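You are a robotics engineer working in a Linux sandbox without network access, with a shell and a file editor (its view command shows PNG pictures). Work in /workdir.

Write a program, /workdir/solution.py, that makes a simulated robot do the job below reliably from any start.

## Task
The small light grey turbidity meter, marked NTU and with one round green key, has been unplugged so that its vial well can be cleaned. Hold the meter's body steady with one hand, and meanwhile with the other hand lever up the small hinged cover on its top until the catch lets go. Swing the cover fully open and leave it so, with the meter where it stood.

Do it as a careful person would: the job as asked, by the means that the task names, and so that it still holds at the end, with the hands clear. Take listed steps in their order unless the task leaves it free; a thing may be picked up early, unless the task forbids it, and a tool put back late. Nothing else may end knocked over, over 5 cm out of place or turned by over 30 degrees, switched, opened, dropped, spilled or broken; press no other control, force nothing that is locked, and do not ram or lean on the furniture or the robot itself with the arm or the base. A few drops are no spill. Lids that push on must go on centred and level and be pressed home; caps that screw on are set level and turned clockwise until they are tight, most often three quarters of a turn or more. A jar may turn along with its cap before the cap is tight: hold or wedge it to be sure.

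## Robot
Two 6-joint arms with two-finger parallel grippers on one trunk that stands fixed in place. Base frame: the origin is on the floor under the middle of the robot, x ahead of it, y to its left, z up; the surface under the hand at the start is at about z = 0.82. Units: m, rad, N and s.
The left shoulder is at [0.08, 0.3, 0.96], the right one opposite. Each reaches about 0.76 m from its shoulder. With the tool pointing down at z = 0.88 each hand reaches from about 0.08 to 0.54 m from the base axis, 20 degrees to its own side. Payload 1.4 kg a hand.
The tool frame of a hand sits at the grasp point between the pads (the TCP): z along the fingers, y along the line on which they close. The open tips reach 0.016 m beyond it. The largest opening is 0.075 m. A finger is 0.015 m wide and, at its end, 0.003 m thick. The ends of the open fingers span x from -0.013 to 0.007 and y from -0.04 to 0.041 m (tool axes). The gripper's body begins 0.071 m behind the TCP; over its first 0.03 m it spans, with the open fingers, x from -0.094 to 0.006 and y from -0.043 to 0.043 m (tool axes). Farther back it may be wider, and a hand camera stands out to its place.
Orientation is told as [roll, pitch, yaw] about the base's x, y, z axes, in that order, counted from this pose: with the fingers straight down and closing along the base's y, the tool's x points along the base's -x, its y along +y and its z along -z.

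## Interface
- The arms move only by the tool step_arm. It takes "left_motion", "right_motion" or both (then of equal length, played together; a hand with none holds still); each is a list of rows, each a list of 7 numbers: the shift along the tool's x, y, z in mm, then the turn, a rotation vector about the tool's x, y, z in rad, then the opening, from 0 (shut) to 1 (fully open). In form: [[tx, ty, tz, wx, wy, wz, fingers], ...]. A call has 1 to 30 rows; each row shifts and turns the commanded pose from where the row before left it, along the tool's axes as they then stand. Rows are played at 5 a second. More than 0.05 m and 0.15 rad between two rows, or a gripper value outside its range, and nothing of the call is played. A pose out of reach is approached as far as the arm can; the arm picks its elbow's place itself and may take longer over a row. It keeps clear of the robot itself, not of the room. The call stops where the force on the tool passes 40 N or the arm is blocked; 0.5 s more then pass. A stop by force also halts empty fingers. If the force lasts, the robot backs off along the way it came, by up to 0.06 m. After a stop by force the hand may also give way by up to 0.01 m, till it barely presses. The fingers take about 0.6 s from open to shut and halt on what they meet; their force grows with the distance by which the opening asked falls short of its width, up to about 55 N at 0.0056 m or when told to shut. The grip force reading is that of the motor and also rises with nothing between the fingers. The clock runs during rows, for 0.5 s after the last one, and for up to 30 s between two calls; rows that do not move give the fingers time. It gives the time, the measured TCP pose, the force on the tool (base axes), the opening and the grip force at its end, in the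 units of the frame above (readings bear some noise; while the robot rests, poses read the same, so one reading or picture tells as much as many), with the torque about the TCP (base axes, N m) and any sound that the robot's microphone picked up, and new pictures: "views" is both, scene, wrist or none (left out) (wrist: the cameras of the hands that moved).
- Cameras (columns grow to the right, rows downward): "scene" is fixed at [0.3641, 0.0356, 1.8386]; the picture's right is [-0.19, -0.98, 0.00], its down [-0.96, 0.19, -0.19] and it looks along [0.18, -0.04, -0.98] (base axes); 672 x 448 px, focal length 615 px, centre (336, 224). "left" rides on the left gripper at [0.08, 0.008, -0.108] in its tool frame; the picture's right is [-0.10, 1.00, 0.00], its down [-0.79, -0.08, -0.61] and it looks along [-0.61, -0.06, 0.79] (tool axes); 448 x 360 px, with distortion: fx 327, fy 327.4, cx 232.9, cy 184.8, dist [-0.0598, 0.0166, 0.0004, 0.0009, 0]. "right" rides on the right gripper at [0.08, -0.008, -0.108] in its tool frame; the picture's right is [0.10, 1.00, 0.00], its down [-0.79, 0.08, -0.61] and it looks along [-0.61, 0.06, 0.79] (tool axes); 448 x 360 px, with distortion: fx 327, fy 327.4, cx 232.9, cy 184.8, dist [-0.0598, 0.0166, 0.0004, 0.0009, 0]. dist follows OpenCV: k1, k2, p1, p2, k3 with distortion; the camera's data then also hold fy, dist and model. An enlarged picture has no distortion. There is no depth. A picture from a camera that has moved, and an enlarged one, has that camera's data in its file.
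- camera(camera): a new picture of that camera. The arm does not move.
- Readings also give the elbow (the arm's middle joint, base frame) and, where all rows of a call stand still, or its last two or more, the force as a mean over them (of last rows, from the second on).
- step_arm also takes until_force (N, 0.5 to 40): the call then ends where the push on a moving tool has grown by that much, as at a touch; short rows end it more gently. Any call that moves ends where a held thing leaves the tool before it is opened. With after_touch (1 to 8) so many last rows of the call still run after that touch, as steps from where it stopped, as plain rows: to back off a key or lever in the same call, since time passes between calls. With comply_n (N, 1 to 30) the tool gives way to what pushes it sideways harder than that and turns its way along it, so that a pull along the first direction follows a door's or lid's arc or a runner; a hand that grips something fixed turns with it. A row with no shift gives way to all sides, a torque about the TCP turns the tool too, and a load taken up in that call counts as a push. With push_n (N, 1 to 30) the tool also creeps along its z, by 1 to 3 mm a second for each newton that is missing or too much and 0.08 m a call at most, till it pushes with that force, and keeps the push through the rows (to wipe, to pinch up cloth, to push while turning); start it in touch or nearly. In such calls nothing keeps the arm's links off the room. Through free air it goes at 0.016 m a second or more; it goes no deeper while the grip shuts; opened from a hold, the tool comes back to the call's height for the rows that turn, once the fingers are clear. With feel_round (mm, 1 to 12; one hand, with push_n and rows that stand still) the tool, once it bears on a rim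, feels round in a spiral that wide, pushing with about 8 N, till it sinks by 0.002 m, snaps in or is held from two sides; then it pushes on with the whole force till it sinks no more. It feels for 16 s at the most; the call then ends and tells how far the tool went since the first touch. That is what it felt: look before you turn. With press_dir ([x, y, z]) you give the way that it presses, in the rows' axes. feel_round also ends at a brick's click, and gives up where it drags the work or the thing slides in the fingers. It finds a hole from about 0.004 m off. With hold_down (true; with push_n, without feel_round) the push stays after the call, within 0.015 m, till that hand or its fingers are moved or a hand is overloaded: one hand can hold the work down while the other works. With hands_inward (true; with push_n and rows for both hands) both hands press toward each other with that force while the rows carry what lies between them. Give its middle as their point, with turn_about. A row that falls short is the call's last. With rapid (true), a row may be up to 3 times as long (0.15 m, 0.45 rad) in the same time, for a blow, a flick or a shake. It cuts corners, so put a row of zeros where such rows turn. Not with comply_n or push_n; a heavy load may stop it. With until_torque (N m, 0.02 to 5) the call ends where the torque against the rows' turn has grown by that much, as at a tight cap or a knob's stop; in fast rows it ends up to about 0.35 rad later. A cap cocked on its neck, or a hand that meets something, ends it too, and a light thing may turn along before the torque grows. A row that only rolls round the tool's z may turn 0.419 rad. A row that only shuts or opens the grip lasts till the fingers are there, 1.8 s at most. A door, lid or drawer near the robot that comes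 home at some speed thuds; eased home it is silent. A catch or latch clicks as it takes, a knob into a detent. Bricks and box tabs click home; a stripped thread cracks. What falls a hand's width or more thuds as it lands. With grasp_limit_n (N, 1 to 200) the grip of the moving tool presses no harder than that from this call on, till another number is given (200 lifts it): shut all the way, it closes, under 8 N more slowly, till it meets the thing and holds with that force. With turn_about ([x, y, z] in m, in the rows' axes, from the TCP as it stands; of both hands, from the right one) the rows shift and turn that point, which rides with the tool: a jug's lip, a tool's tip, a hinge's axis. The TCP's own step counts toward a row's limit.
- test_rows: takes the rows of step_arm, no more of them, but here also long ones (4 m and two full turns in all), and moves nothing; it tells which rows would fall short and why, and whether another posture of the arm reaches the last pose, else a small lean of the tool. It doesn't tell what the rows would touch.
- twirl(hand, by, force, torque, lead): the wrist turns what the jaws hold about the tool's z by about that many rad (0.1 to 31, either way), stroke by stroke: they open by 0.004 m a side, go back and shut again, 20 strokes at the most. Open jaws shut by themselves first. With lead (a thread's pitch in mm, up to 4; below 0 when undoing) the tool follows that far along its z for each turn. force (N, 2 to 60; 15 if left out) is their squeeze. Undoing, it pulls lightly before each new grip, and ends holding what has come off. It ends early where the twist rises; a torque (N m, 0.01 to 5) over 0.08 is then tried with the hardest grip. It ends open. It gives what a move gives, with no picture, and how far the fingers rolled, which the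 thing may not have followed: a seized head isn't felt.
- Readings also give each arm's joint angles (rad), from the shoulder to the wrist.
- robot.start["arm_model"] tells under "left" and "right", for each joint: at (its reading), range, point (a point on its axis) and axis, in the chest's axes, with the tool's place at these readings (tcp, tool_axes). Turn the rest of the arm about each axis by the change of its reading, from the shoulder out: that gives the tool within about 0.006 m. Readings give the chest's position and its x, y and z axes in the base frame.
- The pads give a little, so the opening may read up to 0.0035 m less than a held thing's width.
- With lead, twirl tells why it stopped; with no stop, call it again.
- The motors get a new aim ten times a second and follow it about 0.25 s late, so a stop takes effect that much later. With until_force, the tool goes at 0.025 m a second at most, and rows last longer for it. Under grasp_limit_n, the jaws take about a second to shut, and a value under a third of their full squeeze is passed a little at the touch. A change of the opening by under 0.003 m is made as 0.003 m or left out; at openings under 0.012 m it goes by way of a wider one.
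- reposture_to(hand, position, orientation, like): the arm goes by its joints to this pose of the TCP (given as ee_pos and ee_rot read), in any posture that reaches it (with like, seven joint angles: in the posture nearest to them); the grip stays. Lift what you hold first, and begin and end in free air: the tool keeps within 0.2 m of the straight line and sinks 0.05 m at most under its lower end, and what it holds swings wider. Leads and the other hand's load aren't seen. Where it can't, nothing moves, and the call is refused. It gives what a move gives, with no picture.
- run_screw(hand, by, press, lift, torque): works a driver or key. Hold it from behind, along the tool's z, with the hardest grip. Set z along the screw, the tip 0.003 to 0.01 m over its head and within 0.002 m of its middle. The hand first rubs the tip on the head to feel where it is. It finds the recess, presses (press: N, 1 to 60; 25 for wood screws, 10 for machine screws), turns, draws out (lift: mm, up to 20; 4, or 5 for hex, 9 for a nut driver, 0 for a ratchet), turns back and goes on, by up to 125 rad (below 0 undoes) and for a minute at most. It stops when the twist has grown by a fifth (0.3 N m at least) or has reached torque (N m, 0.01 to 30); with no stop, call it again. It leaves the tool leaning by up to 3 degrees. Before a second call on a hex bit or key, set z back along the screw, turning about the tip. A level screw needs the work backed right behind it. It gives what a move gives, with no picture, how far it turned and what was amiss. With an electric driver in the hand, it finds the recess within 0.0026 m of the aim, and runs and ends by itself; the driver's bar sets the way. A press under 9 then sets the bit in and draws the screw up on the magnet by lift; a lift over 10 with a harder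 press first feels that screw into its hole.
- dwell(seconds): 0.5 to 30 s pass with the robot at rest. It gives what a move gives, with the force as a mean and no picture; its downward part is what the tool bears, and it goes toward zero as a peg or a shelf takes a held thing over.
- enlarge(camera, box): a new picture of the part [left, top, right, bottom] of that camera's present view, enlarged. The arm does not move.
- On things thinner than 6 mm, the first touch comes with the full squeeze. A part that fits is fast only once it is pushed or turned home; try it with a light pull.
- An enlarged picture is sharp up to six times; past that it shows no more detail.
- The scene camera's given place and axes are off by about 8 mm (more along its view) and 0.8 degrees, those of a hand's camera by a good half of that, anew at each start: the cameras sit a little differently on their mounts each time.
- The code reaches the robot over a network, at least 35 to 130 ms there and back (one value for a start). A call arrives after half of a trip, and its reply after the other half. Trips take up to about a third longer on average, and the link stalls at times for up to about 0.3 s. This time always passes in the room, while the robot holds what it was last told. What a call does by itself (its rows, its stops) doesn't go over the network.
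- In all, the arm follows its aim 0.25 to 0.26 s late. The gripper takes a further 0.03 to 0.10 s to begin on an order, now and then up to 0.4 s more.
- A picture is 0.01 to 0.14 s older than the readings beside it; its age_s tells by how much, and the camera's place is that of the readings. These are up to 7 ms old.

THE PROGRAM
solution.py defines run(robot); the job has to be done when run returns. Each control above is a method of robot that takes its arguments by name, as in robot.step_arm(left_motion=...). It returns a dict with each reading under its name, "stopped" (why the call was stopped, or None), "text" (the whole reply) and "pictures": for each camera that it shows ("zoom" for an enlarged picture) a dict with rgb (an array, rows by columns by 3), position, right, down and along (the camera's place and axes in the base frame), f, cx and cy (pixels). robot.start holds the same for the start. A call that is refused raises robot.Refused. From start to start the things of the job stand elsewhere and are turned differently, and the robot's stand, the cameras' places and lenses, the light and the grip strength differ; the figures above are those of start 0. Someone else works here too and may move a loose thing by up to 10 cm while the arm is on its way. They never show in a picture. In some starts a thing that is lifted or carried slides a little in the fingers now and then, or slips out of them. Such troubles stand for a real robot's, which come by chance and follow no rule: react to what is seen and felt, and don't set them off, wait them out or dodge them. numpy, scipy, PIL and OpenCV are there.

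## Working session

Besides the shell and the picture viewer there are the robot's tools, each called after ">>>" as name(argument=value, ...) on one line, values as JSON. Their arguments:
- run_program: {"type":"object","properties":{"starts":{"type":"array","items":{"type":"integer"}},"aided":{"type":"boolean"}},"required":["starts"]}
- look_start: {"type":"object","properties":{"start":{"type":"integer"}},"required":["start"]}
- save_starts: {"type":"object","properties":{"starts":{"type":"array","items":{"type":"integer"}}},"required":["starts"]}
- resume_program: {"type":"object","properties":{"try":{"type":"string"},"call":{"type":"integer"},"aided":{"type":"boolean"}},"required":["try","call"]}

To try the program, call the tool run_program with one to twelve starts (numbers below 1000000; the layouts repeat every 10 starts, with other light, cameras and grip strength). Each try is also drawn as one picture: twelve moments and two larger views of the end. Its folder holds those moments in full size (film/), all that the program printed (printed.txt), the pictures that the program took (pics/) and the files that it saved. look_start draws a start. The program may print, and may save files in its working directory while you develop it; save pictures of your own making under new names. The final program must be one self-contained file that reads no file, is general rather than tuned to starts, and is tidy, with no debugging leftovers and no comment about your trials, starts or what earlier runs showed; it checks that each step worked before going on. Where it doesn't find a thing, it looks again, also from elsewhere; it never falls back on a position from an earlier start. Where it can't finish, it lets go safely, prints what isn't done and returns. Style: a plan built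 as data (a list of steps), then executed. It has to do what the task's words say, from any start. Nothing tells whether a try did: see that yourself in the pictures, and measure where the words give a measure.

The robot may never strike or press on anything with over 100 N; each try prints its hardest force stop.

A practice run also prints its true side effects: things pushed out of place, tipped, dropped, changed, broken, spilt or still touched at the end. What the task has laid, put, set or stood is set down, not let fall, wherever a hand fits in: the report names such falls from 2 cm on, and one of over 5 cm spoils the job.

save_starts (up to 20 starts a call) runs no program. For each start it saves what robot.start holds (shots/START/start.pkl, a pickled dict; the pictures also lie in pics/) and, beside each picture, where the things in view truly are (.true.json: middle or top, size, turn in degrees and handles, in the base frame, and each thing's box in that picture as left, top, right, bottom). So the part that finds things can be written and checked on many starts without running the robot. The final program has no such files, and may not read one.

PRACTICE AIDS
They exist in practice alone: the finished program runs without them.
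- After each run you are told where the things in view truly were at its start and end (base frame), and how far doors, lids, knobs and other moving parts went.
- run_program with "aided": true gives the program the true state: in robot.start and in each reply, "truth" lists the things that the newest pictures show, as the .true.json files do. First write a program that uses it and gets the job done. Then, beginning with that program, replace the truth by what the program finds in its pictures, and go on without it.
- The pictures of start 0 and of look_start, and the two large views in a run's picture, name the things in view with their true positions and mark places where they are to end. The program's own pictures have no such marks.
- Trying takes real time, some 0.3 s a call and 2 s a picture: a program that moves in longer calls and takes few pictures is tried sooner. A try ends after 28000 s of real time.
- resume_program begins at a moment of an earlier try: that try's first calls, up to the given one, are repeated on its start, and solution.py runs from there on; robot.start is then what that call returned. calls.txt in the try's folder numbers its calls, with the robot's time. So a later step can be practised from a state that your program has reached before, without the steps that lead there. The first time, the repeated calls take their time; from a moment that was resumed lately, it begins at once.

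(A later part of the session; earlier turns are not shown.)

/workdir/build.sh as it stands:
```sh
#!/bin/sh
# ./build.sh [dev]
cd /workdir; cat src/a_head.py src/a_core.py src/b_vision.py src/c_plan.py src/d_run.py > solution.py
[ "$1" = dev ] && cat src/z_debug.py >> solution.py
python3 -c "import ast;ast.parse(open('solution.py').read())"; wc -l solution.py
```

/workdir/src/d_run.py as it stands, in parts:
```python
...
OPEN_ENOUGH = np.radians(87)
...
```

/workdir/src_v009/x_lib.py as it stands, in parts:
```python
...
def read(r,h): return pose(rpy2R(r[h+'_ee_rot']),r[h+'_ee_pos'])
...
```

```bash
cd /workdir && cat src/d_run.py; cat src/z_debug.py
```

```text
# ---------------------------------------------------------------- the robot

BRISK, GENTLE = 0.02, 0.005  # metres a row
HOLD_FORCE, PINCH_FORCE = 10.0, 20.0
STIFFNESS = np.array([80.0, 80.0, 80.0, 10.0, 10.0, 10.0])  # of the joints, N m per rad
TRAIL = np.radians([0.2, 0.75, 0.4, 0.5, 0.3, 0.3])  # how far friction keeps each joint behind its aim
LEAST_BEND = 0.42  # of the elbow: with a straighter one the arm strays from its aim
OPEN_ENOUGH = np.radians(87)
ROUNDS = 8


class Setback(Exception):
    """A step did not go as planned."""


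def even_steps(path, pace):
    """Tool poses at even steps, no longer than pace, along a path."""
    turns, places = Rotation.from_matrix(path[:, :3, :3]), path[:, :3, 3]
    effort = np.maximum(np.linalg.norm(np.diff(places, axis=0), axis=1) / pace,
                        (turns[:-1].inv() * turns[1:]).magnitude() / min(0.1, 12 * pace))
    marks = np.r_[0, np.cumsum(effort + 1e-6)]
    times = np.linspace(0, marks[-1], int(marks[-1]) + 2)
    return pose(Slerp(marks, turns)(times).as_matrix(),
                np.stack([np.interp(times, marks, column) for column in places.T], -1))


class Link:
    """Calls the robot and keeps its newest readings."""

    def __init__(self, robot):
        self.robot, self.readings = robot, dict(robot.start)

    def call(self, control, **arguments):
        try:
            reply = getattr(self.robot, control)(**arguments)
        except self.robot.Refused as refusal:
            raise Setback(f"{control} was refused: {refusal}")
        self.readings.update(reply)
        return reply

    def view(self, camera):
        return View(self.call("camera", camera=camera)["pictures"][camera])


class Hand:
    """One arm with its gripper and camera. Its poses are the motors' readings, corrected by what its camera saw."""

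    def __init__(self, name, link):
        self.name, self.link, self.arm = name, link, Arm(name, link.readings)
        self.opening = FULL_OPENING
        self.mount = inverse(self.read_pose()) @ View(link.readings["pictures"][name]).camera
        heading = np.arctan2(self.reading("ee_pos")[1] - self.arm.base[1], 0.3)
        self.rest_posture = np.array([self.arm.side * heading, -0.7, 2.4, 0.45, np.pi / 2, 0.0])
        lookout = pose(rot(2, 0.35 * self.arm.side) @ rot(1, -0.15) @ POINTING_DOWN, [0.29, -0.16 * self.arm.side, 1.03])
        self.lookout_posture = self.arm.joints(lookout)[0]
        self.task = None
        self.slack = np.zeros(6)  # on which side of its friction each joint stands, -1 to 1
        self.anchor()
        self.forget_sighting()

    def forget_sighting(self):
        self.turn_error, self.place_error, self.doubt = np.eye(3), np.zeros(3), 1.0

    def reading(self, what):
        return np.array(self.link.readings[f"{self.name}_{what}"])

    def read_pose(self):
        return pose(Rotation.from_euler("xyz", self.reading("ee_rot")).as_matrix() @ POINTING_DOWN,
                    self.reading("ee_pos"))

    def pose(self):
        T = self.read_pose()
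        return pose(self.turn_error @ T[:3, :3], T[:3, 3] + self.place_error)

    def correct(self, true_pose):
        T = self.read_pose()
        self.turn_error, self.place_error = true_pose[:3, :3] @ T[:3, :3].T, true_pose[:3, 3] - T[:3, 3]
        self.doubt = 0.4

    def spheres(self):
        links = self.arm.chain(np.delete(self.reading("joint angles"), 2))[1]
        return np.r_[gripper_spheres(self.pose(), self.reading("width")), links]

    def is_holder(self):
        return self.task is not None and self.task.kind == "hold"

    def miss(self, target):
        return np.linalg.norm(self.pose()[:3, 3] - target[:3, 3])

    def posture(self):
        return self.arm.joints(self.read_pose())[0]

    def anchor(self):
        """Takes the hand to be free of any load, so that later aims count from where it is."""
        self.aim = self.arm.chain(self.posture() + TRAIL * self.slack)[0]

    def still(self, count):
        return [[0, 0, 0, 0, 0, 0, self.opening / FULL_OPENING]] * count

    def play(self, rows, **options):
        for first in range(0, len(rows), 30):
            reply = self.link.call("step_arm", **{f"{self.name}_motion": rows[first:first + 30]}, **options)
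            if reply["stopped"]:
                self.anchor()
                raise Setback(f"the {self.name} hand was stopped: {reply['stopped']}")

    def steer(self, postures, pace):
        """Leads the motors' aim through some postures."""
        path = even_steps(np.r_[self.aim[None], self.arm.chain(postures)[0]], pace)
        steps, self.aim = inverse(path[:-1]) @ path[1:], path[-1]
        rows = np.c_[1000 * steps[:, :3, 3], Rotation.from_matrix(steps[:, :3, :3]).as_rotvec(),
                     np.full(len(steps), self.opening / FULL_OPENING)]
        self.play(rows.tolist() + self.still(1))

    def follow(self, path, pace):
        """Aims along a path of poses, with each joint led by as much as it trails."""
        path = even_steps(np.asarray(path), pace)
        as_read = pose(self.turn_error.T @ path[:, :3, :3], path[:, :3, 3] - self.place_error)
        postures = self.arm.joints(as_read, LEAST_BEND)[0]
        for posture, change in zip(postures, np.diff(postures, axis=0)):
            self.slack = np.clip(self.slack + 6 * change / TRAIL, -1, 1)
            posture += TRAIL * self.slack
        postures[-1] += TRAIL * self.slack
        self.steer(postures, pace)

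    def move(self, poses, pace):
        """Moves through free air."""
        self.follow([self.pose(), *np.reshape(poses, (-1, 4, 4))], pace)
        self.anchor()

    def creep(self, target, within):
        """Goes straight to a pose in short moves, each of which makes up for the miss of the one before."""
        for waypoint in [*even_steps(np.array([self.pose(), target]), 0.012)[1:], target, target, target]:
            if self.miss(target) < within and np.linalg.norm(turn_between(self.pose(), target)) < 0.04:
                return
            self.follow([self.pose(), waypoint], GENTLE)
            if self.miss(waypoint) > 0.011:
                raise Setback(f"the {self.name} hand is held up")
            self.anchor()
        if self.miss(target) > within + 0.004:
            raise Setback(f"the {self.name} hand does not get to its place")

    def press(self, force):
        """Sets the aim so that the fingertips, staying where they are, exert this force."""
        posture = self.posture()
        tips = apply(self.arm.chain(posture + 1e-4 * np.eye(7, 6))[0], [FINGERTIP])[:, 0]
        give = (tips[:6] - tips[6]) @ force / 1e-4 / STIFFNESS
        self.slack = np.clip(give / TRAIL, -1, 1)
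        self.steer(np.array([posture + give + TRAIL * self.slack]), 2 * GENTLE)

    def relax(self):
        self.press(np.zeros(3))

    def set_fingers(self, opening):
        if opening != self.opening:
            self.opening = opening
            self.play(self.still(5), grasp_limit_n=PINCH_FORCE)


# ---------------------------------------------------------------- the steps

class Job:
    """The steps that plans are made of. Each raises a Setback if it did not work."""

    def __init__(self, robot):
        self.link = Link(robot)
        self.hands = {name: Hand(name, self.link) for name in HANDS}
        self.room = Room(*(self.hands[name].reading("ee_pos")[1] for name in ("right", "left")))

    def execute(self, steps):
        for step, *arguments in steps:
            step(self, *arguments)

    def other(self, hand):
        return next(other for other in self.hands.values() if other is not hand)

    def hide_arms(self, view, margin):
        for hand in self.hands.values():
            for centres, radii in limbs(hand.spheres()):
                view.hide(centres, radii + margin)
        return view

    def hand_view(self, hand):
        """A picture from the hand's camera, with the fingers and the other arm masked."""
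        view = self.link.view(hand.name)
        view.camera = hand.pose() @ hand.mount
        for centres, radii in limbs(hand.spheres())[:2] + limbs(self.other(hand).spheres()):
            view.hide(centres, radii + 0.002)
        return view

    def scene_view(self):
        return self.hide_arms(self.link.view("scene"), 0.003)

    def look_for_dispenser(self):
        """Looks with the scene camera and, as long as it has not been seen, with the hands' cameras."""
        dispenser = find_dispenser(self.scene_view())
        if dispenser is not None:
            self.room.dispenser = dispenser
        for hand in self.hands.values():
            if self.room.dispenser is None:
                self.room.dispenser = find_dispenser(self.hand_view(hand))

    def rise(self, hand):
        """Lifts a hand from its first place between the glassware."""
        start = hand.pose()
        rise = max(BENCH_Z + 0.18 - start[2, 3], 0)
        opening, sideways = way_up(hand.arm, self.room, start, rise)
        hand.set_fingers(opening)
        aside = sideways * start[:3, 1]
        hand.move(shifted(start, [0.6 * aside, aside + 0.015 * UP]), GENTLE)
        hand.move(shifted(start, aside + rise * UP), BRISK)

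    def travel(self, hand, posture):
        route = find_route(hand.arm, self.room, hand.arm.joints(hand.pose())[0], posture,
                           hand.opening, self.other(hand).spheres())
        if route is None:
            raise Setback(f"the {hand.name} hand has no free way")
        hand.move(route, BRISK)

    def rest(self, hand):
        if hand.miss(hand.arm.chain(hand.rest_posture)[0]) > 0.03:
            self.travel(hand, hand.rest_posture)
        hand.forget_sighting()

    def calibrate_camera(self, hand):
        hand.set_fingers(FULL_OPENING)
        mount, quality = calibrate_mount(self.link.view(hand.name), hand.mount, hand.reading("width"))
        if quality > 0.35:
            hand.mount = mount

    def seen_from_above(self):
        """The meter and its cover as the scene camera sees them, or None."""
        view = self.scene_view()
        body = search_meter(view, SEARCH_AREA, self.room.angle, SCENE_DOUBT)
        if body is None:
            return None
        middle = view.project(apply(inverse(body.camera) @ body.meter, [[0, 0.04, 0.09]]))[0]
        half = view.size / 4
        corner = np.clip(middle - half, 0, view.size - 2 * half)
        box = [int(v) for v in (*corner, *(corner + 2 * half))]
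        zoom = View(self.link.call("enlarge", camera="scene", box=box)["pictures"]["zoom"])
        return body.meter, sight_cover(self.hide_arms(zoom, 0.003), body).angle

    def seen_from_lookout(self, hand):
        """The meter and its cover as a hand's camera sees them from the bench's edge, or None."""
        hand.set_fingers(FULL_OPENING)
        self.travel(hand, hand.lookout_posture)
        view = self.hand_view(hand)
        self.rest(hand)
        body = search_meter(view, SEARCH_AREA, self.room.angle, HAND_DOUBT)
        return None if body is None else (body.meter, sight_cover(view, body).angle)

    def survey(self):
        """Finds the meter and the cover's angle; where one look fails, it looks again and from elsewhere."""
        left, right = self.hands.values()
        seen = (self.seen_from_above() or self.seen_from_above()
                or self.seen_from_lookout(left) or self.seen_from_lookout(right))
        if seen is None:
            raise Setback("the meter is not found")
        self.room.meter, angle = seen
        self.room.angle = min(angle, FULLY_OPEN) if angle > 0.07 else 0.0

    def confirm_meter(self):
        """Notices if the meter has been moved since the survey."""
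        view, meter = self.scene_view(), self.room.meter
        there = Sighting(view, view.camera, meter, self.room.angle, SCENE_DOUBT)
        found = search_meter(view, meter[:2, 3:] + [-0.13, 0.13], self.room.angle, SCENE_DOUBT)
        if found is None or found.score < there.score:
            found = there
        moved = np.abs(found.meter - meter)[:2] / [0.08, 0.08, 1, 0.015]
        if found.support > 0.55 and len(found.matched) > 100 and moved.max() > 1:
            self.room.meter = found.meter
            raise Setback("the meter has been moved")

    def come_over(self, hand, option, opening):
        """Brings a hand to the standoff of its task."""
        hand.set_fingers(opening)
        hand.task = option
        self.travel(hand, hand.arm.joints(self.room.meter @ option.path[0])[0])

    def sight(self, hand):
        """Corrects a hand's pose by its camera's picture of the meter."""
        room = self.room
        for attempt in range(2):
            if attempt:
                hand.doubt = 1.0
                if room.meter_gap(hand.spheres()) > -0.015:
                    hand.move(shifted(hand.pose(), 0.02 * UP - 0.01 * hand.pose()[:3, 2]), GENTLE)
            view = self.hand_view(hand)
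            seen = sight_from_hand(view, view.camera, room.meter, room.angle, hand.doubt, 0.05 if room.angle else 0.005)
            if seen is not None and seen.support > 0.45 and len(seen.matched) > 40:
                hand.correct(seen.camera @ inverse(hand.mount))
                return
        raise Setback(f"the {hand.name} camera does not find the meter")

    def approach(self, hand, target, within):
        hand.creep(self.room.meter @ target, within)

    def fingertip(self, hand):
        return apply(inverse(self.room.meter) @ hand.pose(), [FINGERTIP])[0]

    def hold_down(self, hand):
        """Sets the fingertips on the body and leaves them pressing square to its face."""
        tip = self.fingertip(hand)
        inward = self.room.meter[:3, :3] @ unit(np.array([0, PANEL_SLOPE * (tip[1] < 0), -1]))
        hand.follow([hand.pose(), shifted(hand.pose(), (body_distance(tip) + 0.004) * inward)], GENTLE)
        for _ in range(4):
            before = hand.pose()
            hand.press(HOLD_FORCE * inward)
            if hand.miss(before) < 0.004:
                break
        self.check_holds()

    def check_holds(self):
        for hand in filter(Hand.is_holder, self.hands.values()):
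            if abs(body_distance(self.fingertip(hand))) > 0.015 or hand.reading("force")[2] < 0.3 * HOLD_FORCE:
                raise Setback(f"the {hand.name} hand does not bear on the meter")

    def pinch(self, hand):
        hand.set_fingers(0.0)
        hand.play(hand.still(2))
        self.check_pinch(hand)

    def check_pinch(self, hand):
        if not 0.004 < hand.reading("width") < 0.022:
            raise Setback("the handle is not between the fingers")

    def swing(self, hand, option):
        """Carries the cover along its arc, then makes up for the arm's lag: to the stop, if that is the aim."""
        work = self.room.meter @ option.path[2:-2]
        onward = unit(work[-1, :3, 3] - work[-2, :3, 3])
        goal = 0.014 if option.end >= FULLY_OPEN else -0.002
        first_angle = self.room.angle

        def ahead():
            return (hand.pose()[:3, 3] - work[-1, :3, 3]) @ onward

        try:
            hand.follow([hand.pose(), *work[option.kind == "grip":]], GENTLE)
            stalls = 0
            for lead in np.arange(0, 0.04, 0.005):
                before = ahead()
                if before > goal or stalls == 2:
                    break
                hand.follow(shifted(work[-1], [lead * onward, (lead + 0.005) * onward]), GENTLE)
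                stalls = stalls + 1 if ahead() - before < 0.002 else 0
        finally:
            nearest = np.linalg.norm(work[:, :3, 3] - hand.pose()[:3, 3], axis=1).argmin()
            self.room.angle = np.linspace(first_angle, option.end, len(work))[nearest]

    def withdraw(self, hand):
        """Lets go and backs away from the meter, from any point of the hand's task."""
        task, hand.task = hand.task, None
        if task is None or self.room.meter_gap(hand.spheres()) > -0.01:
            return
        hand.relax()
        start = hand.pose()
        if task.kind == "grip" and hand.opening < RELEASE_OPENING:
            hand.set_fingers(RELEASE_OPENING)
            onward = self.room.meter[:3, :3] @ cover_pose(self.room.angle)[:3, :3] @ BAR_WAY
            start = shifted(start, 0.004 * onward)
            hand.move(start, GENTLE)
        last, back, standoff = task.path[-3:]
        first_leg = start[:3, :3] @ (inverse(last) @ back)[:3, 3]
        second_leg = self.room.meter[:3, :3] @ (standoff - back)[:3, 3]
        for shift in (0.3 * first_leg, 0.6 * first_leg, first_leg, first_leg + second_leg):
            hand.move(shifted(start, shift), 2 * GENTLE)


# ---------------------------------------------------------------- the plans

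def preparation(hands):
    steps = [(Job.look_for_dispenser,)]
    for hand in hands:
        steps += [(Job.rise, hand), (Job.rest, hand), (Job.calibrate_camera, hand)]
    return steps


def holding_plan(hand, hold):
    return [
        (Job.come_over, hand, hold, 0.0),
        (Job.confirm_meter,),
        (Job.sight, hand),
        (Job.approach, hand, hold.path[1], 0.008),
        (Job.confirm_meter,),
        (Job.sight, hand),
        (Job.approach, hand, hold.path[2], 0.004),
        (Job.hold_down, hand),
    ]


def stroke_plan(hand, stroke):
    steps = [
        (Job.come_over, hand, stroke, APPROACH_OPENING if stroke.kind == "grip" else 0.0),
        (Job.sight, hand),
        (Job.approach, hand, stroke.path[1], 0.003),
        (Job.sight, hand),
        (Job.approach, hand, stroke.path[1], 0.003),
    ]
    if stroke.kind == "push":
        return steps + [
            (Job.check_holds,),
            (Job.swing, hand, stroke),
        ]
    return steps + [
        (Job.approach, hand, stroke.path[2], 0.002),
        (Job.sight, hand),
        (Job.approach, hand, stroke.path[2], 0.002),
        (Job.check_holds,),
        (Job.pinch, hand),
        (Job.swing, hand, stroke),
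        (Job.check_pinch, hand),
    ]


def clearing_plan(hands):
    """The hand that moved the cover leaves first, the holding hand last."""
    return [(step, hand) for hand in sorted(hands, key=Hand.is_holder) for step in (Job.withdraw, Job.rest)]


def attempt(job, steps):
    """Executes a plan and tells whether all of it worked."""
    try:
        job.execute(steps)
        return True
    except Setback as setback:
        print(f"Setback: {setback}.")
        return False


def run(robot):
    job = Job(robot)
    hands, tried = list(job.hands.values()), []
    attempt(job, preparation(hands))
    for rounds_left in range(ROUNDS, -1, -1):
        if not attempt(job, clearing_plan(hands) + [(Job.look_for_dispenser,), (Job.survey,)]):
            continue
        if job.room.angle >= OPEN_ENOUGH:
            print("The cover is fully open and the hands are clear.")
            return
        choice = choose_stroke_and_hold([hand.arm for hand in hands], job.room, tried) if rounds_left else None
        if choice is None:
            break
        stroke, hold = choice
        tried += filter(None, choice)
        steps = holding_plan(job.hands[hold.hand], hold) if hold else []
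        attempt(job, steps + stroke_plan(job.hands[stroke.hand], stroke))
    print(f"Not done: the cover was last seen open by {np.degrees(job.room.angle):.0f} of 90 degrees.")


# ======== dev only
import pickle as _pk, time as _tm
np.set_printoptions(precision=3, suppress=True, linewidth=220)
_LOG = []
_truth = {}; _MOVES = []; _STEP = ['']
_call0 = Link.call
def _call(self, control, **a):
    r = _call0(self, control, **a)
    _LOG.append((control, {k: v for k, v in a.items()}, {k: v for k, v in r.items() if k != 'pictures'}))
    for x in r.get('truth') or []: _truth[x['name']] = x
    ex = [l for l in r['text'].split('\n') if l.strip() and not l.startswith(('left_', 'right_', 'chest', 'time')) and 'joints allow' not in l]
    if control == 'step_arm' and ex: print('      #', len(_LOG), ' | '.join(ex)[:300])
    return r
Link.call = _call
def _ang(M): return np.degrees(np.arctan2(M[1, 0], M[0, 0]))
def _exec(self, steps):
    for step, *args in steps:
        t = _tm.process_time(); note = ''; _STEP[0] = step.__name__
        try:
            step(self, *args)
        finally:
            h = args[0] if args else None
            n = step.__name__
            if n in ('survey', 'confirm_meter') and self.room.meter is not None:
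                note = f'meter {self.room.meter[:2,3]} {_ang(self.room.meter):.1f} angle {np.degrees(self.room.angle):.1f} disp {None if self.room.dispenser is None else (self.room.dispenser[:2,3], round(_ang(self.room.dispenser)))}'
                if _truth: note += f" TRUE {_truth.get('turbidity meter', {}).get('centre')} lid {_truth.get('turbidity meter lid', {}).get('now')}"
            elif n == 'approach':
                note = f'miss {((h.pose() - self.room.meter @ args[1])[:3,3] * 1000).round(1)}'
            elif n == 'sight':
                note = f'perr {(h.place_error * 1000).round(1)} rerr {np.degrees(Rotation.from_matrix(h.turn_error).as_rotvec()).round(1)}'
            elif n in ('hold_down',):
                note = f"tip {apply(inverse(self.room.meter) @ h.pose(), [FINGERTIP])[0]} d {body_distance(apply(inverse(self.room.meter) @ h.pose(), [FINGERTIP]))} F {h.reading('force')}"
            elif n in ('pinch', 'check_pinch', 'swing'):
                note = f"w {h.reading('width')} F {h.reading('force')} holdF {self.other(h).reading('force')} angle {np.degrees(self.room.angle):.0f}"
            elif n == 'come_over':
                note = f"{args[1].kind} end {np.degrees(args[1].end):.0f} cost {args[1].cost:.2f} q {h.reading('joint angles')}"
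            if n not in ('rest', 'rise', 'calibrate_camera'): print(f"{len(_LOG):3d} t{self.link.readings['time_s']:.0f} cpu{_tm.process_time() - t:.1f} {n} {h.name if h else ''} {note}")
Job.execute = _exec
_fol = Hand.follow
def _follow(self, path, pace):
    a = self.pose(); s0 = self.slack.copy(); q0 = self.posture(); lead0 = self.arm.joints(self.aim)[0] - q0; _fol(self, path, pace); b = self.pose(); t = np.asarray(path)[-1]
    _MOVES.append((len(_LOG), self.name, _STEP[0], s0, self.slack.copy(), q0, self.arm.joints(pose(self.turn_error.T @ t[:3, :3], t[:3, 3] - self.place_error))[0], self.posture(), lead0))
    print(f"        follow #{len(_LOG)} {self.name} want {((t - a)[:3,3] * 1000).round(1)} miss {((b - t)[:3,3] * 1000).round(1)} {np.degrees(np.linalg.norm(turn_between(b, t))):.1f}deg F {self.reading('force')}")
Hand.follow = _follow
_prs = Hand.press
def _press(self, force):
    a = self.pose(); _prs(self, force); b = self.pose()
    print(f"        press #{len(_LOG)} {self.name} {force} moved {((b - a)[:3,3] * 1000).round(1)} lead {((self.aim - self.read_pose())[:3,3] * 1000).round(1)} F {self.reading('force')}")
Hand.press = _press
_SIGHTS = []
_sfh = sight_from_hand
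def sight_from_hand(view, camera, meter, angle, doubt, ad):
    s = _sfh(view, camera, meter, angle, doubt, ad)
    _SIGHTS.append(dict(call=len(_LOG), camera=camera, meter=meter, angle=angle, doubt=doubt, ad=ad, hidden=view.hidden, fit=None if s is None else (s.camera, s.angle)))
    if s is not None: print(f'      sight #{len(_LOG)} n {len(s.matched)} sup {s.support:.2f} x {(s.x[:6] * 1000).round(0)} angle {np.degrees(s.angle):.1f}')
    return s
_cm = calibrate_mount
def calibrate_mount(view, mount, opening):
    m, q = _cm(view, mount, opening); print(f'      mount #{len(_LOG)} q {q:.2f} d {((m - mount)[:3,3] * 1000).round(1)}'); return m, q
_sm = search_meter
def search_meter(view, area, angle, doubt):
    s = _sm(view, area, angle, doubt)
    if s is not None: print(f'      search #{len(_LOG)} n {len(s.matched)} sup {s.support:.2f} at {s.meter[:2,3]} {_ang(s.meter):.1f}')
    return s
_sc = sight_cover
def sight_cover(view, body):
    s = _sc(view, body); print(f'      cover #{len(_LOG)} n {len(s.matched)} sup {s.support:.2f} cover sup {s.matched[s.on_cover].mean():.2f} angle {np.degrees(s.angle):.1f}'); return s
_wu = way_up
def way_up(*a):
    r = _wu(*a); print('      way_up', r); return r
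_run0 = run
def run(robot):
    import io, contextlib, traceback
    buf = io.StringIO()
    try:
        with contextlib.redirect_stdout(buf):
            try: _run0(robot)
            except Exception: print(traceback.format_exc())
    finally:
        open('debug.txt', 'w').write(buf.getvalue())
        _pk.dump((_LOG, _SIGHTS), open('log.pkl', 'wb')); _pk.dump(_MOVES, open('moves.pkl', 'wb'))
        L = buf.getvalue().split('\n')
        print('\n'.join(l[:150] for l in L if l.startswith(('Setback', 'Not done', 'The cover', 'Trace', '  File')) or 'Error' in l))
```

```bash
cd /workdir; ls runs | tail -30; cat tsum.py
```

```text
002_start2
003_start4
003_start6
004_start3
005_start3
006_start3
007_start13
008_start3
009_start1
009_start5
009_start8
009_start9
010_start12
010_start19
010_start2
011_start0
011_start8
011_start9
014_start21
014_start22
014_start24
014_start25
014_start26
014_start27
import sys,re,glob
for f in sorted(sum((glob.glob(f'runs/{a}/debug.txt') for a in sys.argv[1:]),[])):
    L=open(f).read().split('\n');print('==',f.split('/')[1])
    sup=[float(re.search(r'sup ([\d.]+)',l)[1]) for l in L if l.startswith('      sight')]
    n=[int(re.search(r' n (\d+)',l)[1]) for l in L if l.startswith('      sight')]
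    print('  sight sup min',min(sup),'n min',min(n),'| mount',[l.split()[3] for l in L if 'mount #' in l],'| cover',[l.split()[-1] for l in L if 'cover #' in l])
    for l in L:
        if any(k in l for k in (' hold_down',' swing','Setback','Not done')): print('  ',re.sub(r't\d+ cpu[\d.]+ ','',l)[:150])
        elif 'come_over' in l: print('  ',re.sub(r't\d+ cpu[\d.]+ ','',l).split(' q ')[0],end=';')
```

```bash
cd /workdir && python - <<'E'
import re
s=open('src/d_run.py').read()
s=s.replace("if angle > 0.07 else 0.0","if angle > STILL_SHUT else 0.0")
s=s.replace("OPEN_ENOUGH = np.radians(87)\n","STILL_SHUT, OPEN_ENOUGH = np.radians([6, 87])\n")
open('src/d_run.py','w').write(s)
E
./build.sh dev
```

```text
1441 solution.py
```

>>> run_program(starts=[36,32,39,31,113,38])

```text
start 36: the program ran to its end; ended at 214 s after 114 calls; force stops 0; side effects: none; picture: runs/015_start36/film.png
truly, at the start (base frame, m): turbidity meter middle [0.532, 0.083, 0.862], turned -96.0 degrees; turbidity meter lid middle [0.589, 0.076, 0.933], turned to -0.0 degrees (shut 0.0, open 90.0); cuvette middle [0.33, 0.273, 0.849], turned -84.0 degrees; cuvette middle [0.33, 0.247, 0.849], turned -113.0 degrees; extraction flask middle [0.31, -0.36, 0.873], turned -90.0 degrees; cuvette middle [0.33, 0.22, 0.849], turned -113.0 degrees; cuvette rack middle [0.33, 0.22, 0.831], turned -90.0 degrees; cuvette middle [0.33, 0.194, 0.849], turned -89.0 degrees; turbidity meter power key middle [0.444, 0.133, 0.874], slid to -0.0 (shut 0.0, open 0.002); bottle-top dispenser middle [0.536, -0.26, 0.97], turned -90.0 degrees; spectrophotometer wavelength dial middle [0.518, 0.425, 0.953], turned to 0.0 degrees (shut 0.0, open 270.0); spectrophotometer power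 key middle [0.597, 0.4, 0.97], slid to -0.0 (shut 0.0, open 0.002); bottle-top dispenser volume dial middle [0.57, -0.298, 1.063], turned to 90.0 degrees (shut 0.0, open 180.0); spectrophotometer read key middle [0.522, 0.51, 0.944], slid to -0.0 (shut 0.0, open 0.002); turbidity meter read key middle [0.435, 0.053, 0.874], slid to -0.0 (shut 0.0, open 0.002); spectrophotometer zero key middle [0.522, 0.55, 0.944], slid to -0.0 (shut 0.0, open 0.002)
truly, at the end (base frame, m): turbidity meter middle [0.532, 0.082, 0.862], turned -96.0 degrees; turbidity meter lid middle [0.652, 0.069, 0.949], turned to 90.0 degrees (shut 0.0, open 90.0); cuvette middle [0.33, 0.273, 0.849], turned -84.0 degrees; cuvette middle [0.33, 0.247, 0.849], turned -113.0 degrees; cuvette middle [0.33, 0.22, 0.849], turned -113.0 degrees; cuvette middle [0.33, 0.194, 0.849], turned -89.0 degrees; cuvette rack middle [0.33, 0.22, 0.831], turned -90.0 degrees; spectrophotometer wavelength dial middle [0.518, 0.425, 0.953], turned to 0.0 degrees (shut 0.0, open 270.0); bottle-top dispenser volume dial middle [0.57, -0.298, 1.063], turned to 90.0 degrees (shut 0.0, open 180.0); bottle-top dispenser middle [0.536, -0.26, 0.97], turned -90.0 degrees; turbidity meter power key middle [0.444, 0.133, 0.874], slid to -0.0 (shut 0.0, open 0.002); bottle-top dispenser plunger middle [0.57, -0.26, 1.165], slid to -0.0 (shut 0.0, open 0.035); spectrophotometer power key middle [0.597, 0.4, 0.97], slid to -0.0 (shut 0.0, open 0.002); spectrophotometer read key middle [0.522, 0.51, 0.944], slid to -0.0 (shut 0.0, open 0.002); turbidity meter read key middle [0.436, 0.053, 0.874], slid to -0.0 (shut 0.0, open 0.002); spectrophotometer zero key middle [0.522, 0.55, 0.944], slid to -0.0 (shut 0.0, open 0.002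)
truly, parts that move: turbidity meter lid turns from 0 (shut) to 90 (open) degrees: -0 at the start, -0 to 90 on the way, 90 at the end; turbidity meter power key slides from 0 (shut) to 2 (open) mm: -0 at the start, -0 to -0 on the way, -0 at the end; spectrophotometer wavelength dial turns from 0 (shut) to 270 (open) degrees: 0 at the start, 0 to 0 on the way, 0 at the end; spectrophotometer power key slides from 0 (shut) to 2 (open) mm: -0 at the start, -0 to -0 on the way, -0 at the end; bottle-top dispenser volume dial turns from 0 (shut) to 180 (open) degrees: 90 at the start, 90 to 90 on the way, 90 at the end; spectrophotometer read key slides from 0 (shut) to 2 (open) mm: -0 at the start, -0 to -0 on the way, -0 at the end; turbidity meter read key slides from 0 (shut) to 2 (open) mm: -0 at the start, -0 to -0 on the way, -0 at the end; spectrophotometer zero key slides from 0 (shut) to 2 (open) mm: -0 at the start, -0 to -0 on the way, -0 at the end
The cover is fully open and the hands are clear.

start 32: the program ran to its end; ended at 190 s after 108 calls; force stops 0; side effects: none; picture: runs/015_start32/film.png
truly, at the start (base frame, m): turbidity meter middle [0.475, -0.004, 0.862], turned -94.0 degrees; turbidity meter lid middle [0.532, -0.008, 0.933], turned to -0.0 degrees (shut 0.0, open 90.0); cuvette middle [0.48, 0.273, 0.849], turned -84.0 degrees; cuvette middle [0.48, 0.247, 0.849], turned -113.0 degrees; cuvette middle [0.48, 0.22, 0.849], turned -113.0 degrees; cuvette rack middle [0.48, 0.22, 0.831], turned -90.0 degrees; cuvette middle [0.48, 0.194, 0.849], turned -89.0 degrees; extraction flask middle [0.46, -0.36, 0.873], turned -90.0 degrees; turbidity meter power key middle [0.386, 0.043, 0.874], slid to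 -0.0 (shut 0.0, open 0.002); turbidity meter read key middle [0.379, -0.036, 0.874], slid to -0.0 (shut 0.0, open 0.002); spectrophotometer wavelength dial middle [0.668, 0.425, 0.953], turned to 0.0 degrees (shut 0.0, open 270.0); photometry cupboard left drawer middle [0.591, 0.4, 0.67], slid to 0.0 (shut 0.0, open 0.39); centrifuge cupboard left drawer middle [0.591, -0.4, 0.67], slid to 0.0 (shut 0.0, open 0.39); photometry cupboard right drawer middle [0.591, 0.0, 0.67], slid to 0.0 (shut 0.0, open 0.39); bottle-top dispenser middle [0.686, -0.26, 0.97], turned -90.0 degrees
truly, at the end (base frame, m): turbidity meter middle [0.475, -0.004, 0.862], turned -94.0 degrees; turbidity meter lid middle [0.596, -0.013, 0.949], turned to 90.0 degrees (shut 0.0, open 90.0); extraction flask middle [0.46, -0.36, 0.873], turned -90.0 degrees; cuvette middle [0.48, 0.273, 0.849], turned -84.0 degrees; cuvette middle [0.48, 0.247, 0.849], turned -113.0 degrees; cuvette middle [0.48, 0.22, 0.849], turned -113.0 degrees; cuvette middle [0.48, 0.194, 0.849], turned -89.0 degrees; cuvette rack middle [0.48, 0.22, 0.831], turned -90.0 degrees; turbidity meter read key middle [0.38, -0.036, 0.874], slid to -0.0 (shut 0.0, open 0.002); turbidity meter power key middle [0.386, 0.043, 0.874], slid to -0.0 (shut 0.0, open 0.002); spectrophotometer wavelength dial middle [0.668, 0.425, 0.953], turned to 0.0 degrees (shut 0.0, open 270.0); bottle-top dispenser volume dial middle [0.72, -0.298, 1.063], turned to 90.0 degrees (shut 0.0, open 180.0); bottle-top dispenser middle [0.686, -0.26, 0.97], turned -90.0 degrees; bottle-top dispenser plunger middle [0.72, -0.26, 1.165], slid to -0.0 (shut 0.0, open 0.035); photometry cupboard left drawer middle [0.591, 0.4, 0.67], slid to 0.0 (shut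 0.0, open 0.39); centrifuge cupboard left drawer middle [0.591, -0.4, 0.67], slid to 0.0 (shut 0.0, open 0.39)
truly, parts that move: turbidity meter lid turns from 0 (shut) to 90 (open) degrees: -0 at the start, -0 to 90 on the way, 90 at the end; turbidity meter power key slides from 0 (shut) to 2 (open) mm: -0 at the start, -0 to -0 on the way, -0 at the end; turbidity meter read key slides from 0 (shut) to 2 (open) mm: -0 at the start, -0 to -0 on the way, -0 at the end; spectrophotometer wavelength dial turns from 0 (shut) to 270 (open) degrees: 0 at the start, 0 to 0 on the way, 0 at the end; photometry cupboard left drawer slides from 0 (shut) to 390 (open) mm: 0 at the start, 0 to 0 on the way, 0 at the end; centrifuge cupboard left drawer slides from 0 (shut) to 390 (open) mm: 0 at the start, 0 to 0 on the way, 0 at the end; photometry cupboard right drawer slides from 0 (shut) to 390 (open) mm: 0 at the start, 0 to 0 on the way, 0 at the end; spectrophotometer read key slides from 0 (shut) to 2 (open) mm: -0 at the start, -0 to -0 on the way, -0 at the end
The cover is fully open and the hands are clear.

start 39: the program ran to its end; ended at 214 s after 113 calls; force stops 0; side effects: none; picture: runs/015_start39/film.png
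truly, at the start (base frame, m): turbidity meter middle [0.613, 0.035, 0.862], turned -131.0 degrees; turbidity meter lid middle [0.656, -0.002, 0.933], turned to -0.0 degrees (shut 0.0, open 90.0); cuvette middle [0.38, 0.297, 0.849], turned -113.0 degrees; cuvette middle [0.38, 0.323, 0.849], turned -84.0 degrees; extraction flask middle [0.36, -0.31, 0.873], turned -90.0 degrees; cuvette middle [0.38, 0.27, 0.849], turned -113.0 degrees; cuvette rack middle [0.38, 0.27, 0.831], turned -90.0 degrees; cuvette middle [0.38, 0.244, 0.849], turned -89.0 degrees; bottle-top dispenser middle [0.586, -0.21, 0.97], turned -90.0 degrees; turbidity meter power key middle [0.57, 0.127, 0.874], slid to -0.0 (shut 0.0, open 0.002); spectrophotometer wavelength dial middle [0.568, 0.475, 0.953], turned to 0.0 degrees (shut 0.0, open 270.0); turbidity meter read key middle [0.517, 0.067, 0.874], slid to -0.0 (shut 0.0, open 0.002); bottle-top dispenser volume dial middle [0.62, -0.248, 1.063], turned to 90.0 degrees (shut 0.0, open 180.0); spectrophotometer power key middle [0.647, 0.45, 0.97], slid to -0.0 (shut 0.0, open 0.002); spectrophotometer read key middle [0.572, 0.56, 0.944], slid to -0.0 (shut 0.0, open 0.002); spectrophotometer zero key middle [0.572, 0.6, 0.944], slid to -0.0 (shut 0.0, open 0.002)
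truly, at the end (base frame, m): turbidity meter middle [0.613, 0.035, 0.862], turned -131.0 degrees; turbidity meter lid middle [0.704, -0.045, 0.949], turned to 90.0 degrees (shut 0.0, open 90.0); extraction flask middle [0.36, -0.31, 0.873], turned -90.0 degrees; cuvette middle [0.38, 0.297, 0.849], turned -113.0 degrees; cuvette middle [0.38, 0.323, 0.849], turned -84.0 degrees; cuvette middle [0.38, 0.27, 0.849], turned -113.0 degrees; cuvette middle [0.38, 0.244, 0.849], turned -89.0 degrees; cuvette rack middle [0.38, 0.27, 0.831], turned -90.0 degrees; bottle-top dispenser volume dial middle [0.62, -0.248, 1.063], turned to 90.0 degrees (shut 0.0, open 180.0); spectrophotometer wavelength dial middle [0.568, 0.475, 0.953], turned to 0.0 degrees (shut 0.0, open 270.0); bottle-top dispenser middle [0.586, -0.21, 0.97], turned -90.0 degrees; bottle-top dispenser plunger middle [0.62, -0.21, 1.165], slid to -0.0 (shut 0.0, open 0.035); turbidity meter power key middle [0.57, 0.127, 0.874], slid to -0.0 (shut 0.0, open 0.002); turbidity meter read key middle [0.517, 0.067, 0.874], slid to -0.0 (shut 0.0, open 0.002); spectrophotometer power key middle [0.647, 0.45, 0.97], slid to -0.0 (shut 0.0, open 0.002); spectrophotometer read key middle [0.572, 0.56, 0.944], slid to -0.0 (shut 0.0, open 0.002)
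truly, parts that move: turbidity meter lid turns from 0 (shut) to 90 (open) degrees: -0 at the start, -0 to 90 on the way, 90 at the end; turbidity meter power key slides from 0 (shut) to 2 (open) mm: -0 at the start, -0 to -0 on the way, -0 at the end; spectrophotometer wavelength dial turns from 0 (shut) to 270 (open) degrees: 0 at the start, 0 to 0 on the way, 0 at the end; turbidity meter read key slides from 0 (shut) to 2 (open) mm: -0 at the start, -0 to -0 on the way, -0 at the end; bottle-top dispenser volume dial turns from 0 (shut) to 180 (open) degrees: 90 at the start, 90 to 90 on the way, 90 at the end; spectrophotometer power key slides from 0 (shut) to 2 (open) mm: -0 at the start, -0 to -0 on the way, -0 at the end; spectrophotometer read key slides from 0 (shut) to 2 (open) mm: -0 at the start, -0 to -0 on the way, -0 at the end; spectrophotometer zero key slides from 0 (shut) to 2 (open) mm: -0 at the start, -0 to -0 on the way, -0 at the end
The cover is fully open and the hands are clear.

start 31: the program ran to its end; ended at 201 s after 107 calls; force stops 0; side effects: none; picture: runs/015_start31/film.png
truly, at the start (base frame, m): turbidity meter middle [0.536, -0.005, 0.862], turned -87.0 degrees; turbidity meter lid middle [0.593, -0.003, 0.933], turned to -0.0 degrees (shut 0.0, open 90.0); cuvette middle [0.33, 0.273, 0.849], turned -84.0 degrees; cuvette middle [0.33, 0.247, 0.849], turned -113.0 degrees; extraction flask middle [0.31, -0.36, 0.873], turned -90.0 degrees; cuvette middle [0.33, 0.22, 0.849], turned -113.0 degrees; cuvette rack middle [0.33, 0.22, 0.831], turned -90.0 degrees; cuvette middle [0.33, 0.194, 0.849], turned -89.0 degrees; bottle-top dispenser middle [0.536, -0.26, 0.97], turned -90.0 degrees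; spectrophotometer wavelength dial middle [0.518, 0.425, 0.953], turned to 0.0 degrees (shut 0.0, open 270.0); spectrophotometer power key middle [0.597, 0.4, 0.97], slid to -0.0 (shut 0.0, open 0.002); bottle-top dispenser volume dial middle [0.57, -0.298, 1.063], turned to 90.0 degrees (shut 0.0, open 180.0); turbidity meter read key middle [0.445, -0.05, 0.874], slid to -0.0 (shut 0.0, open 0.002); turbidity meter power key middle [0.441, 0.03, 0.874], slid to -0.0 (shut 0.0, open 0.002); bottle-top dispenser plunger middle [0.57, -0.26, 1.165], slid to -0.0 (shut 0.0, open 0.035); bench centrifuge middle [0.606, -0.6, 0.93], turned -90.0 degrees
truly, at the end (base frame, m): turbidity meter middle [0.536, -0.005, 0.862], turned -87.0 degrees; turbidity meter lid middle [0.657, 0.0, 0.949], turned to 90.0 degrees (shut 0.0, open 90.0); cuvette middle [0.33, 0.273, 0.849], turned -84.0 degrees; cuvette middle [0.33, 0.247, 0.849], turned -113.0 degrees; cuvette middle [0.33, 0.22, 0.849], turned -113.0 degrees; cuvette middle [0.33, 0.194, 0.849], turned -89.0 degrees; cuvette rack middle [0.33, 0.22, 0.831], turned -90.0 degrees; spectrophotometer wavelength dial middle [0.518, 0.425, 0.953], turned to 0.0 degrees (shut 0.0, open 270.0); bottle-top dispenser volume dial middle [0.57, -0.298, 1.063], turned to 90.0 degrees (shut 0.0, open 180.0); bottle-top dispenser middle [0.536, -0.26, 0.97], turned -90.0 degrees; bottle-top dispenser plunger middle [0.57, -0.26, 1.165], slid to -0.0 (shut 0.0, open 0.035); spectrophotometer power key middle [0.597, 0.4, 0.97], slid to -0.0 (shut 0.0, open 0.002); turbidity meter read key middle [0.445, -0.05, 0.874], slid to -0.0 (shut 0.0, open 0.002); turbidity meter power key middle [0.442, 0.03, 0.874], slid to -0.0 (shut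 0.0, open 0.002); bench centrifuge middle [0.606, -0.6, 0.93], turned -90.0 degrees; spectrophotometer middle [0.635, 0.58, 0.905], turned -90.0 degrees
truly, parts that move: turbidity meter lid turns from 0 (shut) to 90 (open) degrees: -0 at the start, -0 to 90 on the way, 90 at the end; spectrophotometer wavelength dial turns from 0 (shut) to 270 (open) degrees: 0 at the start, 0 to 0 on the way, 0 at the end; spectrophotometer power key slides from 0 (shut) to 2 (open) mm: -0 at the start, -0 to -0 on the way, -0 at the end; bottle-top dispenser volume dial turns from 0 (shut) to 180 (open) degrees: 90 at the start, 90 to 90 on the way, 90 at the end; turbidity meter read key slides from 0 (shut) to 2 (open) mm: -0 at the start, -0 to -0 on the way, -0 at the end; turbidity meter power key slides from 0 (shut) to 2 (open) mm: -0 at the start, -0 to -0 on the way, -0 at the end; bottle-top dispenser plunger slides from 0 (shut) to 35 (open) mm: -0 at the start, -0 to -0 on the way, -0 at the end; spectrophotometer read key slides from 0 (shut) to 2 (open) mm: -0 at the start, -0 to -0 on the way, -0 at the end
The cover is fully open and the hands are clear.

start 113: the program ran to its end; ended at 130 s after 70 calls; force stops 0; side effects: none; picture: runs/015_start113/film.png
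truly, at the start (base frame, m): turbidity meter middle [0.503, 0.051, 0.862], turned 23.0 degrees; turbidity meter lid middle [0.481, 0.103, 0.933], turned to -0.0 degrees (shut 0.0, open 90.0); cuvette middle [0.33, 0.297, 0.849], turned -113.0 degrees; cuvette middle [0.33, 0.323, 0.849], turned -84.0 degrees; cuvette middle [0.33, 0.27, 0.849], turned -113.0 degrees; cuvette rack middle [0.33, 0.27, 0.831], turned -90.0 degrees; extraction flask middle [0.31, -0.31, 0.873], turned -90.0 degrees; cuvette middle [0.33, 0.244, 0.849], turned -89.0 degrees; turbidity meter plug middle [0.5, 0.228, 0.85], turned 17.0 degrees; bottle-top dispenser middle [0.536, -0.21, 0.97], turned -90.0 degrees; turbidity meter cord middle [0.522, 0.146, 0.851]; spectrophotometer wavelength dial middle [0.518, 0.475, 0.953], turned to 0.0 degrees (shut 0.0, open 270.0); spectrophotometer power key middle [0.597, 0.45, 0.97], slid to -0.0 (shut 0.0, open 0.002); turbidity meter power key middle [0.503, -0.05, 0.874], slid to -0.0 (shut 0.0, open 0.002); spectrophotometer read key middle [0.522, 0.56, 0.944], slid to -0.0 (shut 0.0, open 0.002); bench centrifuge middle [0.606, -0.55, 0.93], turned -90.0 degrees
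truly, at the end (base frame, m): turbidity meter middle [0.503, 0.051, 0.862], turned 23.0 degrees; turbidity meter lid middle [0.455, 0.162, 0.949], turned to 90.0 degrees (shut 0.0, open 90.0); cuvette middle [0.33, 0.323, 0.849], turned -84.0 degrees; cuvette middle [0.33, 0.297, 0.849], turned -113.0 degrees; extraction flask middle [0.31, -0.31, 0.873], turned -90.0 degrees; cuvette middle [0.33, 0.27, 0.849], turned -113.0 degrees; cuvette middle [0.33, 0.244, 0.849], turned -89.0 degrees; cuvette rack middle [0.33, 0.27, 0.831], turned -90.0 degrees; bottle-top dispenser volume dial middle [0.57, -0.248, 1.063], turned to 90.0 degrees (shut 0.0, open 180.0); turbidity meter plug middle [0.502, 0.227, 0.853], turned 19.0 degrees; spectrophotometer wavelength dial middle [0.518, 0.475, 0.953], turned to 0.0 degrees (shut 0.0, open 270.0); bottle-top dispenser middle [0.536, -0.21, 0.97], turned -90.0 degrees; spectrophotometer power key middle [0.597, 0.45, 0.97], slid to -0.0 (shut 0.0, open 0.002); turbidity meter cord middle [0.523, 0.145, 0.851]; spectrophotometer read key middle [0.522, 0.56, 0.944], slid to -0.0 (shut 0.0, open 0.002); turbidity meter power key middle [0.503, -0.05, 0.874], slid to -0.0 (shut 0.0, open 0.002)
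truly, parts that move: turbidity meter lid turns from 0 (shut) to 90 (open) degrees: -0 at the start, -0 to 90 on the way, 90 at the end; spectrophotometer wavelength dial turns from 0 (shut) to 270 (open) degrees: 0 at the start, 0 to 0 on the way, 0 at the end; spectrophotometer power key slides from 0 (shut) to 2 (open) mm: -0 at the start, -0 to -0 on the way, -0 at the end; turbidity meter power key slides from 0 (shut) to 2 (open) mm: -0 at the start, -0 to -0 on the way, -0 at the end; spectrophotometer read key slides from 0 (shut) to 2 (open) mm: -0 at the start, -0 to -0 on the way, -0 at the end; spectrophotometer zero key slides from 0 (shut) to 2 (open) mm: -0 at the start, -0 to -0 on the way, -0 at the end; bottle-top dispenser volume dial turns from 0 (shut) to 180 (open) degrees: 90 at the start, 90 to 90 on the way, 90 at the end; bottle-top dispenser plunger slides from 0 (shut) to 35 (open) mm: -0 at the start, -0 to -0 on the way, -0 at the end
The cover is fully open and the hands are clear.

start 38: the program ran to its end; ended at 136 s after 70 calls; force stops 0; side effects: none; picture: runs/015_start38/film.png
truly, at the start (base frame, m): turbidity meter middle [0.618, 0.143, 0.862], turned 146.0 degrees; turbidity meter lid middle [0.586, 0.096, 0.933], turned to -0.0 degrees (shut 0.0, open 90.0); cuvette middle [0.38, 0.294, 0.849], turned -89.0 degrees; cuvette middle [0.38, 0.32, 0.849], turned -113.0 degrees; extraction flask middle [0.36, -0.26, 0.873], turned -90.0 degrees; cuvette rack middle [0.38, 0.32, 0.831], turned -90.0 degrees; cuvette middle [0.38, 0.347, 0.849], turned -113.0 degrees; cuvette middle [0.38, 0.373, 0.849], turned -84.0 degrees; bottle-top dispenser middle [0.586, -0.16, 0.97], turned -90.0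 degrees; turbidity meter read key middle [0.637, 0.242, 0.874], slid to -0.0 (shut 0.0, open 0.002); spectrophotometer wavelength dial middle [0.568, 0.525, 0.953], turned to 0.0 degrees (shut 0.0, open 270.0); bottle-top dispenser volume dial middle [0.62, -0.198, 1.063], turned to 90.0 degrees (shut 0.0, open 180.0); turbidity meter power key middle [0.703, 0.198, 0.874], slid to -0.0 (shut 0.0, open 0.002); spectrophotometer power key middle [0.647, 0.5, 0.97], slid to -0.0 (shut 0.0, open 0.002); bottle-top dispenser plunger middle [0.62, -0.16, 1.165], slid to -0.0 (shut 0.0, open 0.035); bench centrifuge middle [0.656, -0.5, 0.93], turned -90.0 degrees
truly, at the end (base frame, m): turbidity meter middle [0.617, 0.141, 0.862], turned 145.0 degrees; turbidity meter lid middle [0.549, 0.042, 0.949], turned to 90.0 degrees (shut 0.0, open 90.0); cuvette middle [0.38, 0.294, 0.849], turned -89.0 degrees; cuvette middle [0.38, 0.32, 0.849], turned -113.0 degrees; cuvette middle [0.38, 0.347, 0.849], turned -113.0 degrees; cuvette middle [0.38, 0.373, 0.849], turned -84.0 degrees; cuvette rack middle [0.38, 0.32, 0.831], turned -90.0 degrees; bottle-top dispenser volume dial middle [0.62, -0.198, 1.063], turned to 90.0 degrees (shut 0.0, open 180.0); bottle-top dispenser middle [0.586, -0.16, 0.97], turned -90.0 degrees; spectrophotometer wavelength dial middle [0.568, 0.525, 0.953], turned to 0.0 degrees (shut 0.0, open 270.0); bottle-top dispenser plunger middle [0.62, -0.16, 1.165], slid to -0.0 (shut 0.0, open 0.035); turbidity meter read key middle [0.637, 0.24, 0.874], slid to -0.0 (shut 0.0, open 0.002); spectrophotometer power key middle [0.647, 0.5, 0.97], slid to -0.0 (shut 0.0, open 0.002); turbidity meter power key middle [0.703, 0.195, 0.874], slid to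 -0.0 (shut 0.0, open 0.002); bench centrifuge middle [0.656, -0.5, 0.93], turned -90.0 degrees
truly, parts that move: turbidity meter lid turns from 0 (shut) to 90 (open) degrees: -0 at the start, -0 to 90 on the way, 90 at the end; turbidity meter read key slides from 0 (shut) to 2 (open) mm: -0 at the start, -0 to -0 on the way, -0 at the end; spectrophotometer wavelength dial turns from 0 (shut) to 270 (open) degrees: 0 at the start, 0 to 0 on the way, 0 at the end; bottle-top dispenser volume dial turns from 0 (shut) to 180 (open) degrees: 90 at the start, 90 to 90 on the way, 90 at the end; turbidity meter power key slides from 0 (shut) to 2 (open) mm: -0 at the start, -0 to -0 on the way, -0 at the end; spectrophotometer power key slides from 0 (shut) to 2 (open) mm: -0 at the start, -0 to -0 on the way, -0 at the end; bottle-top dispenser plunger slides from 0 (shut) to 35 (open) mm: -0 at the start, -0 to -0 on the way, -0 at the end
The cover is fully open and the hands are clear.
```

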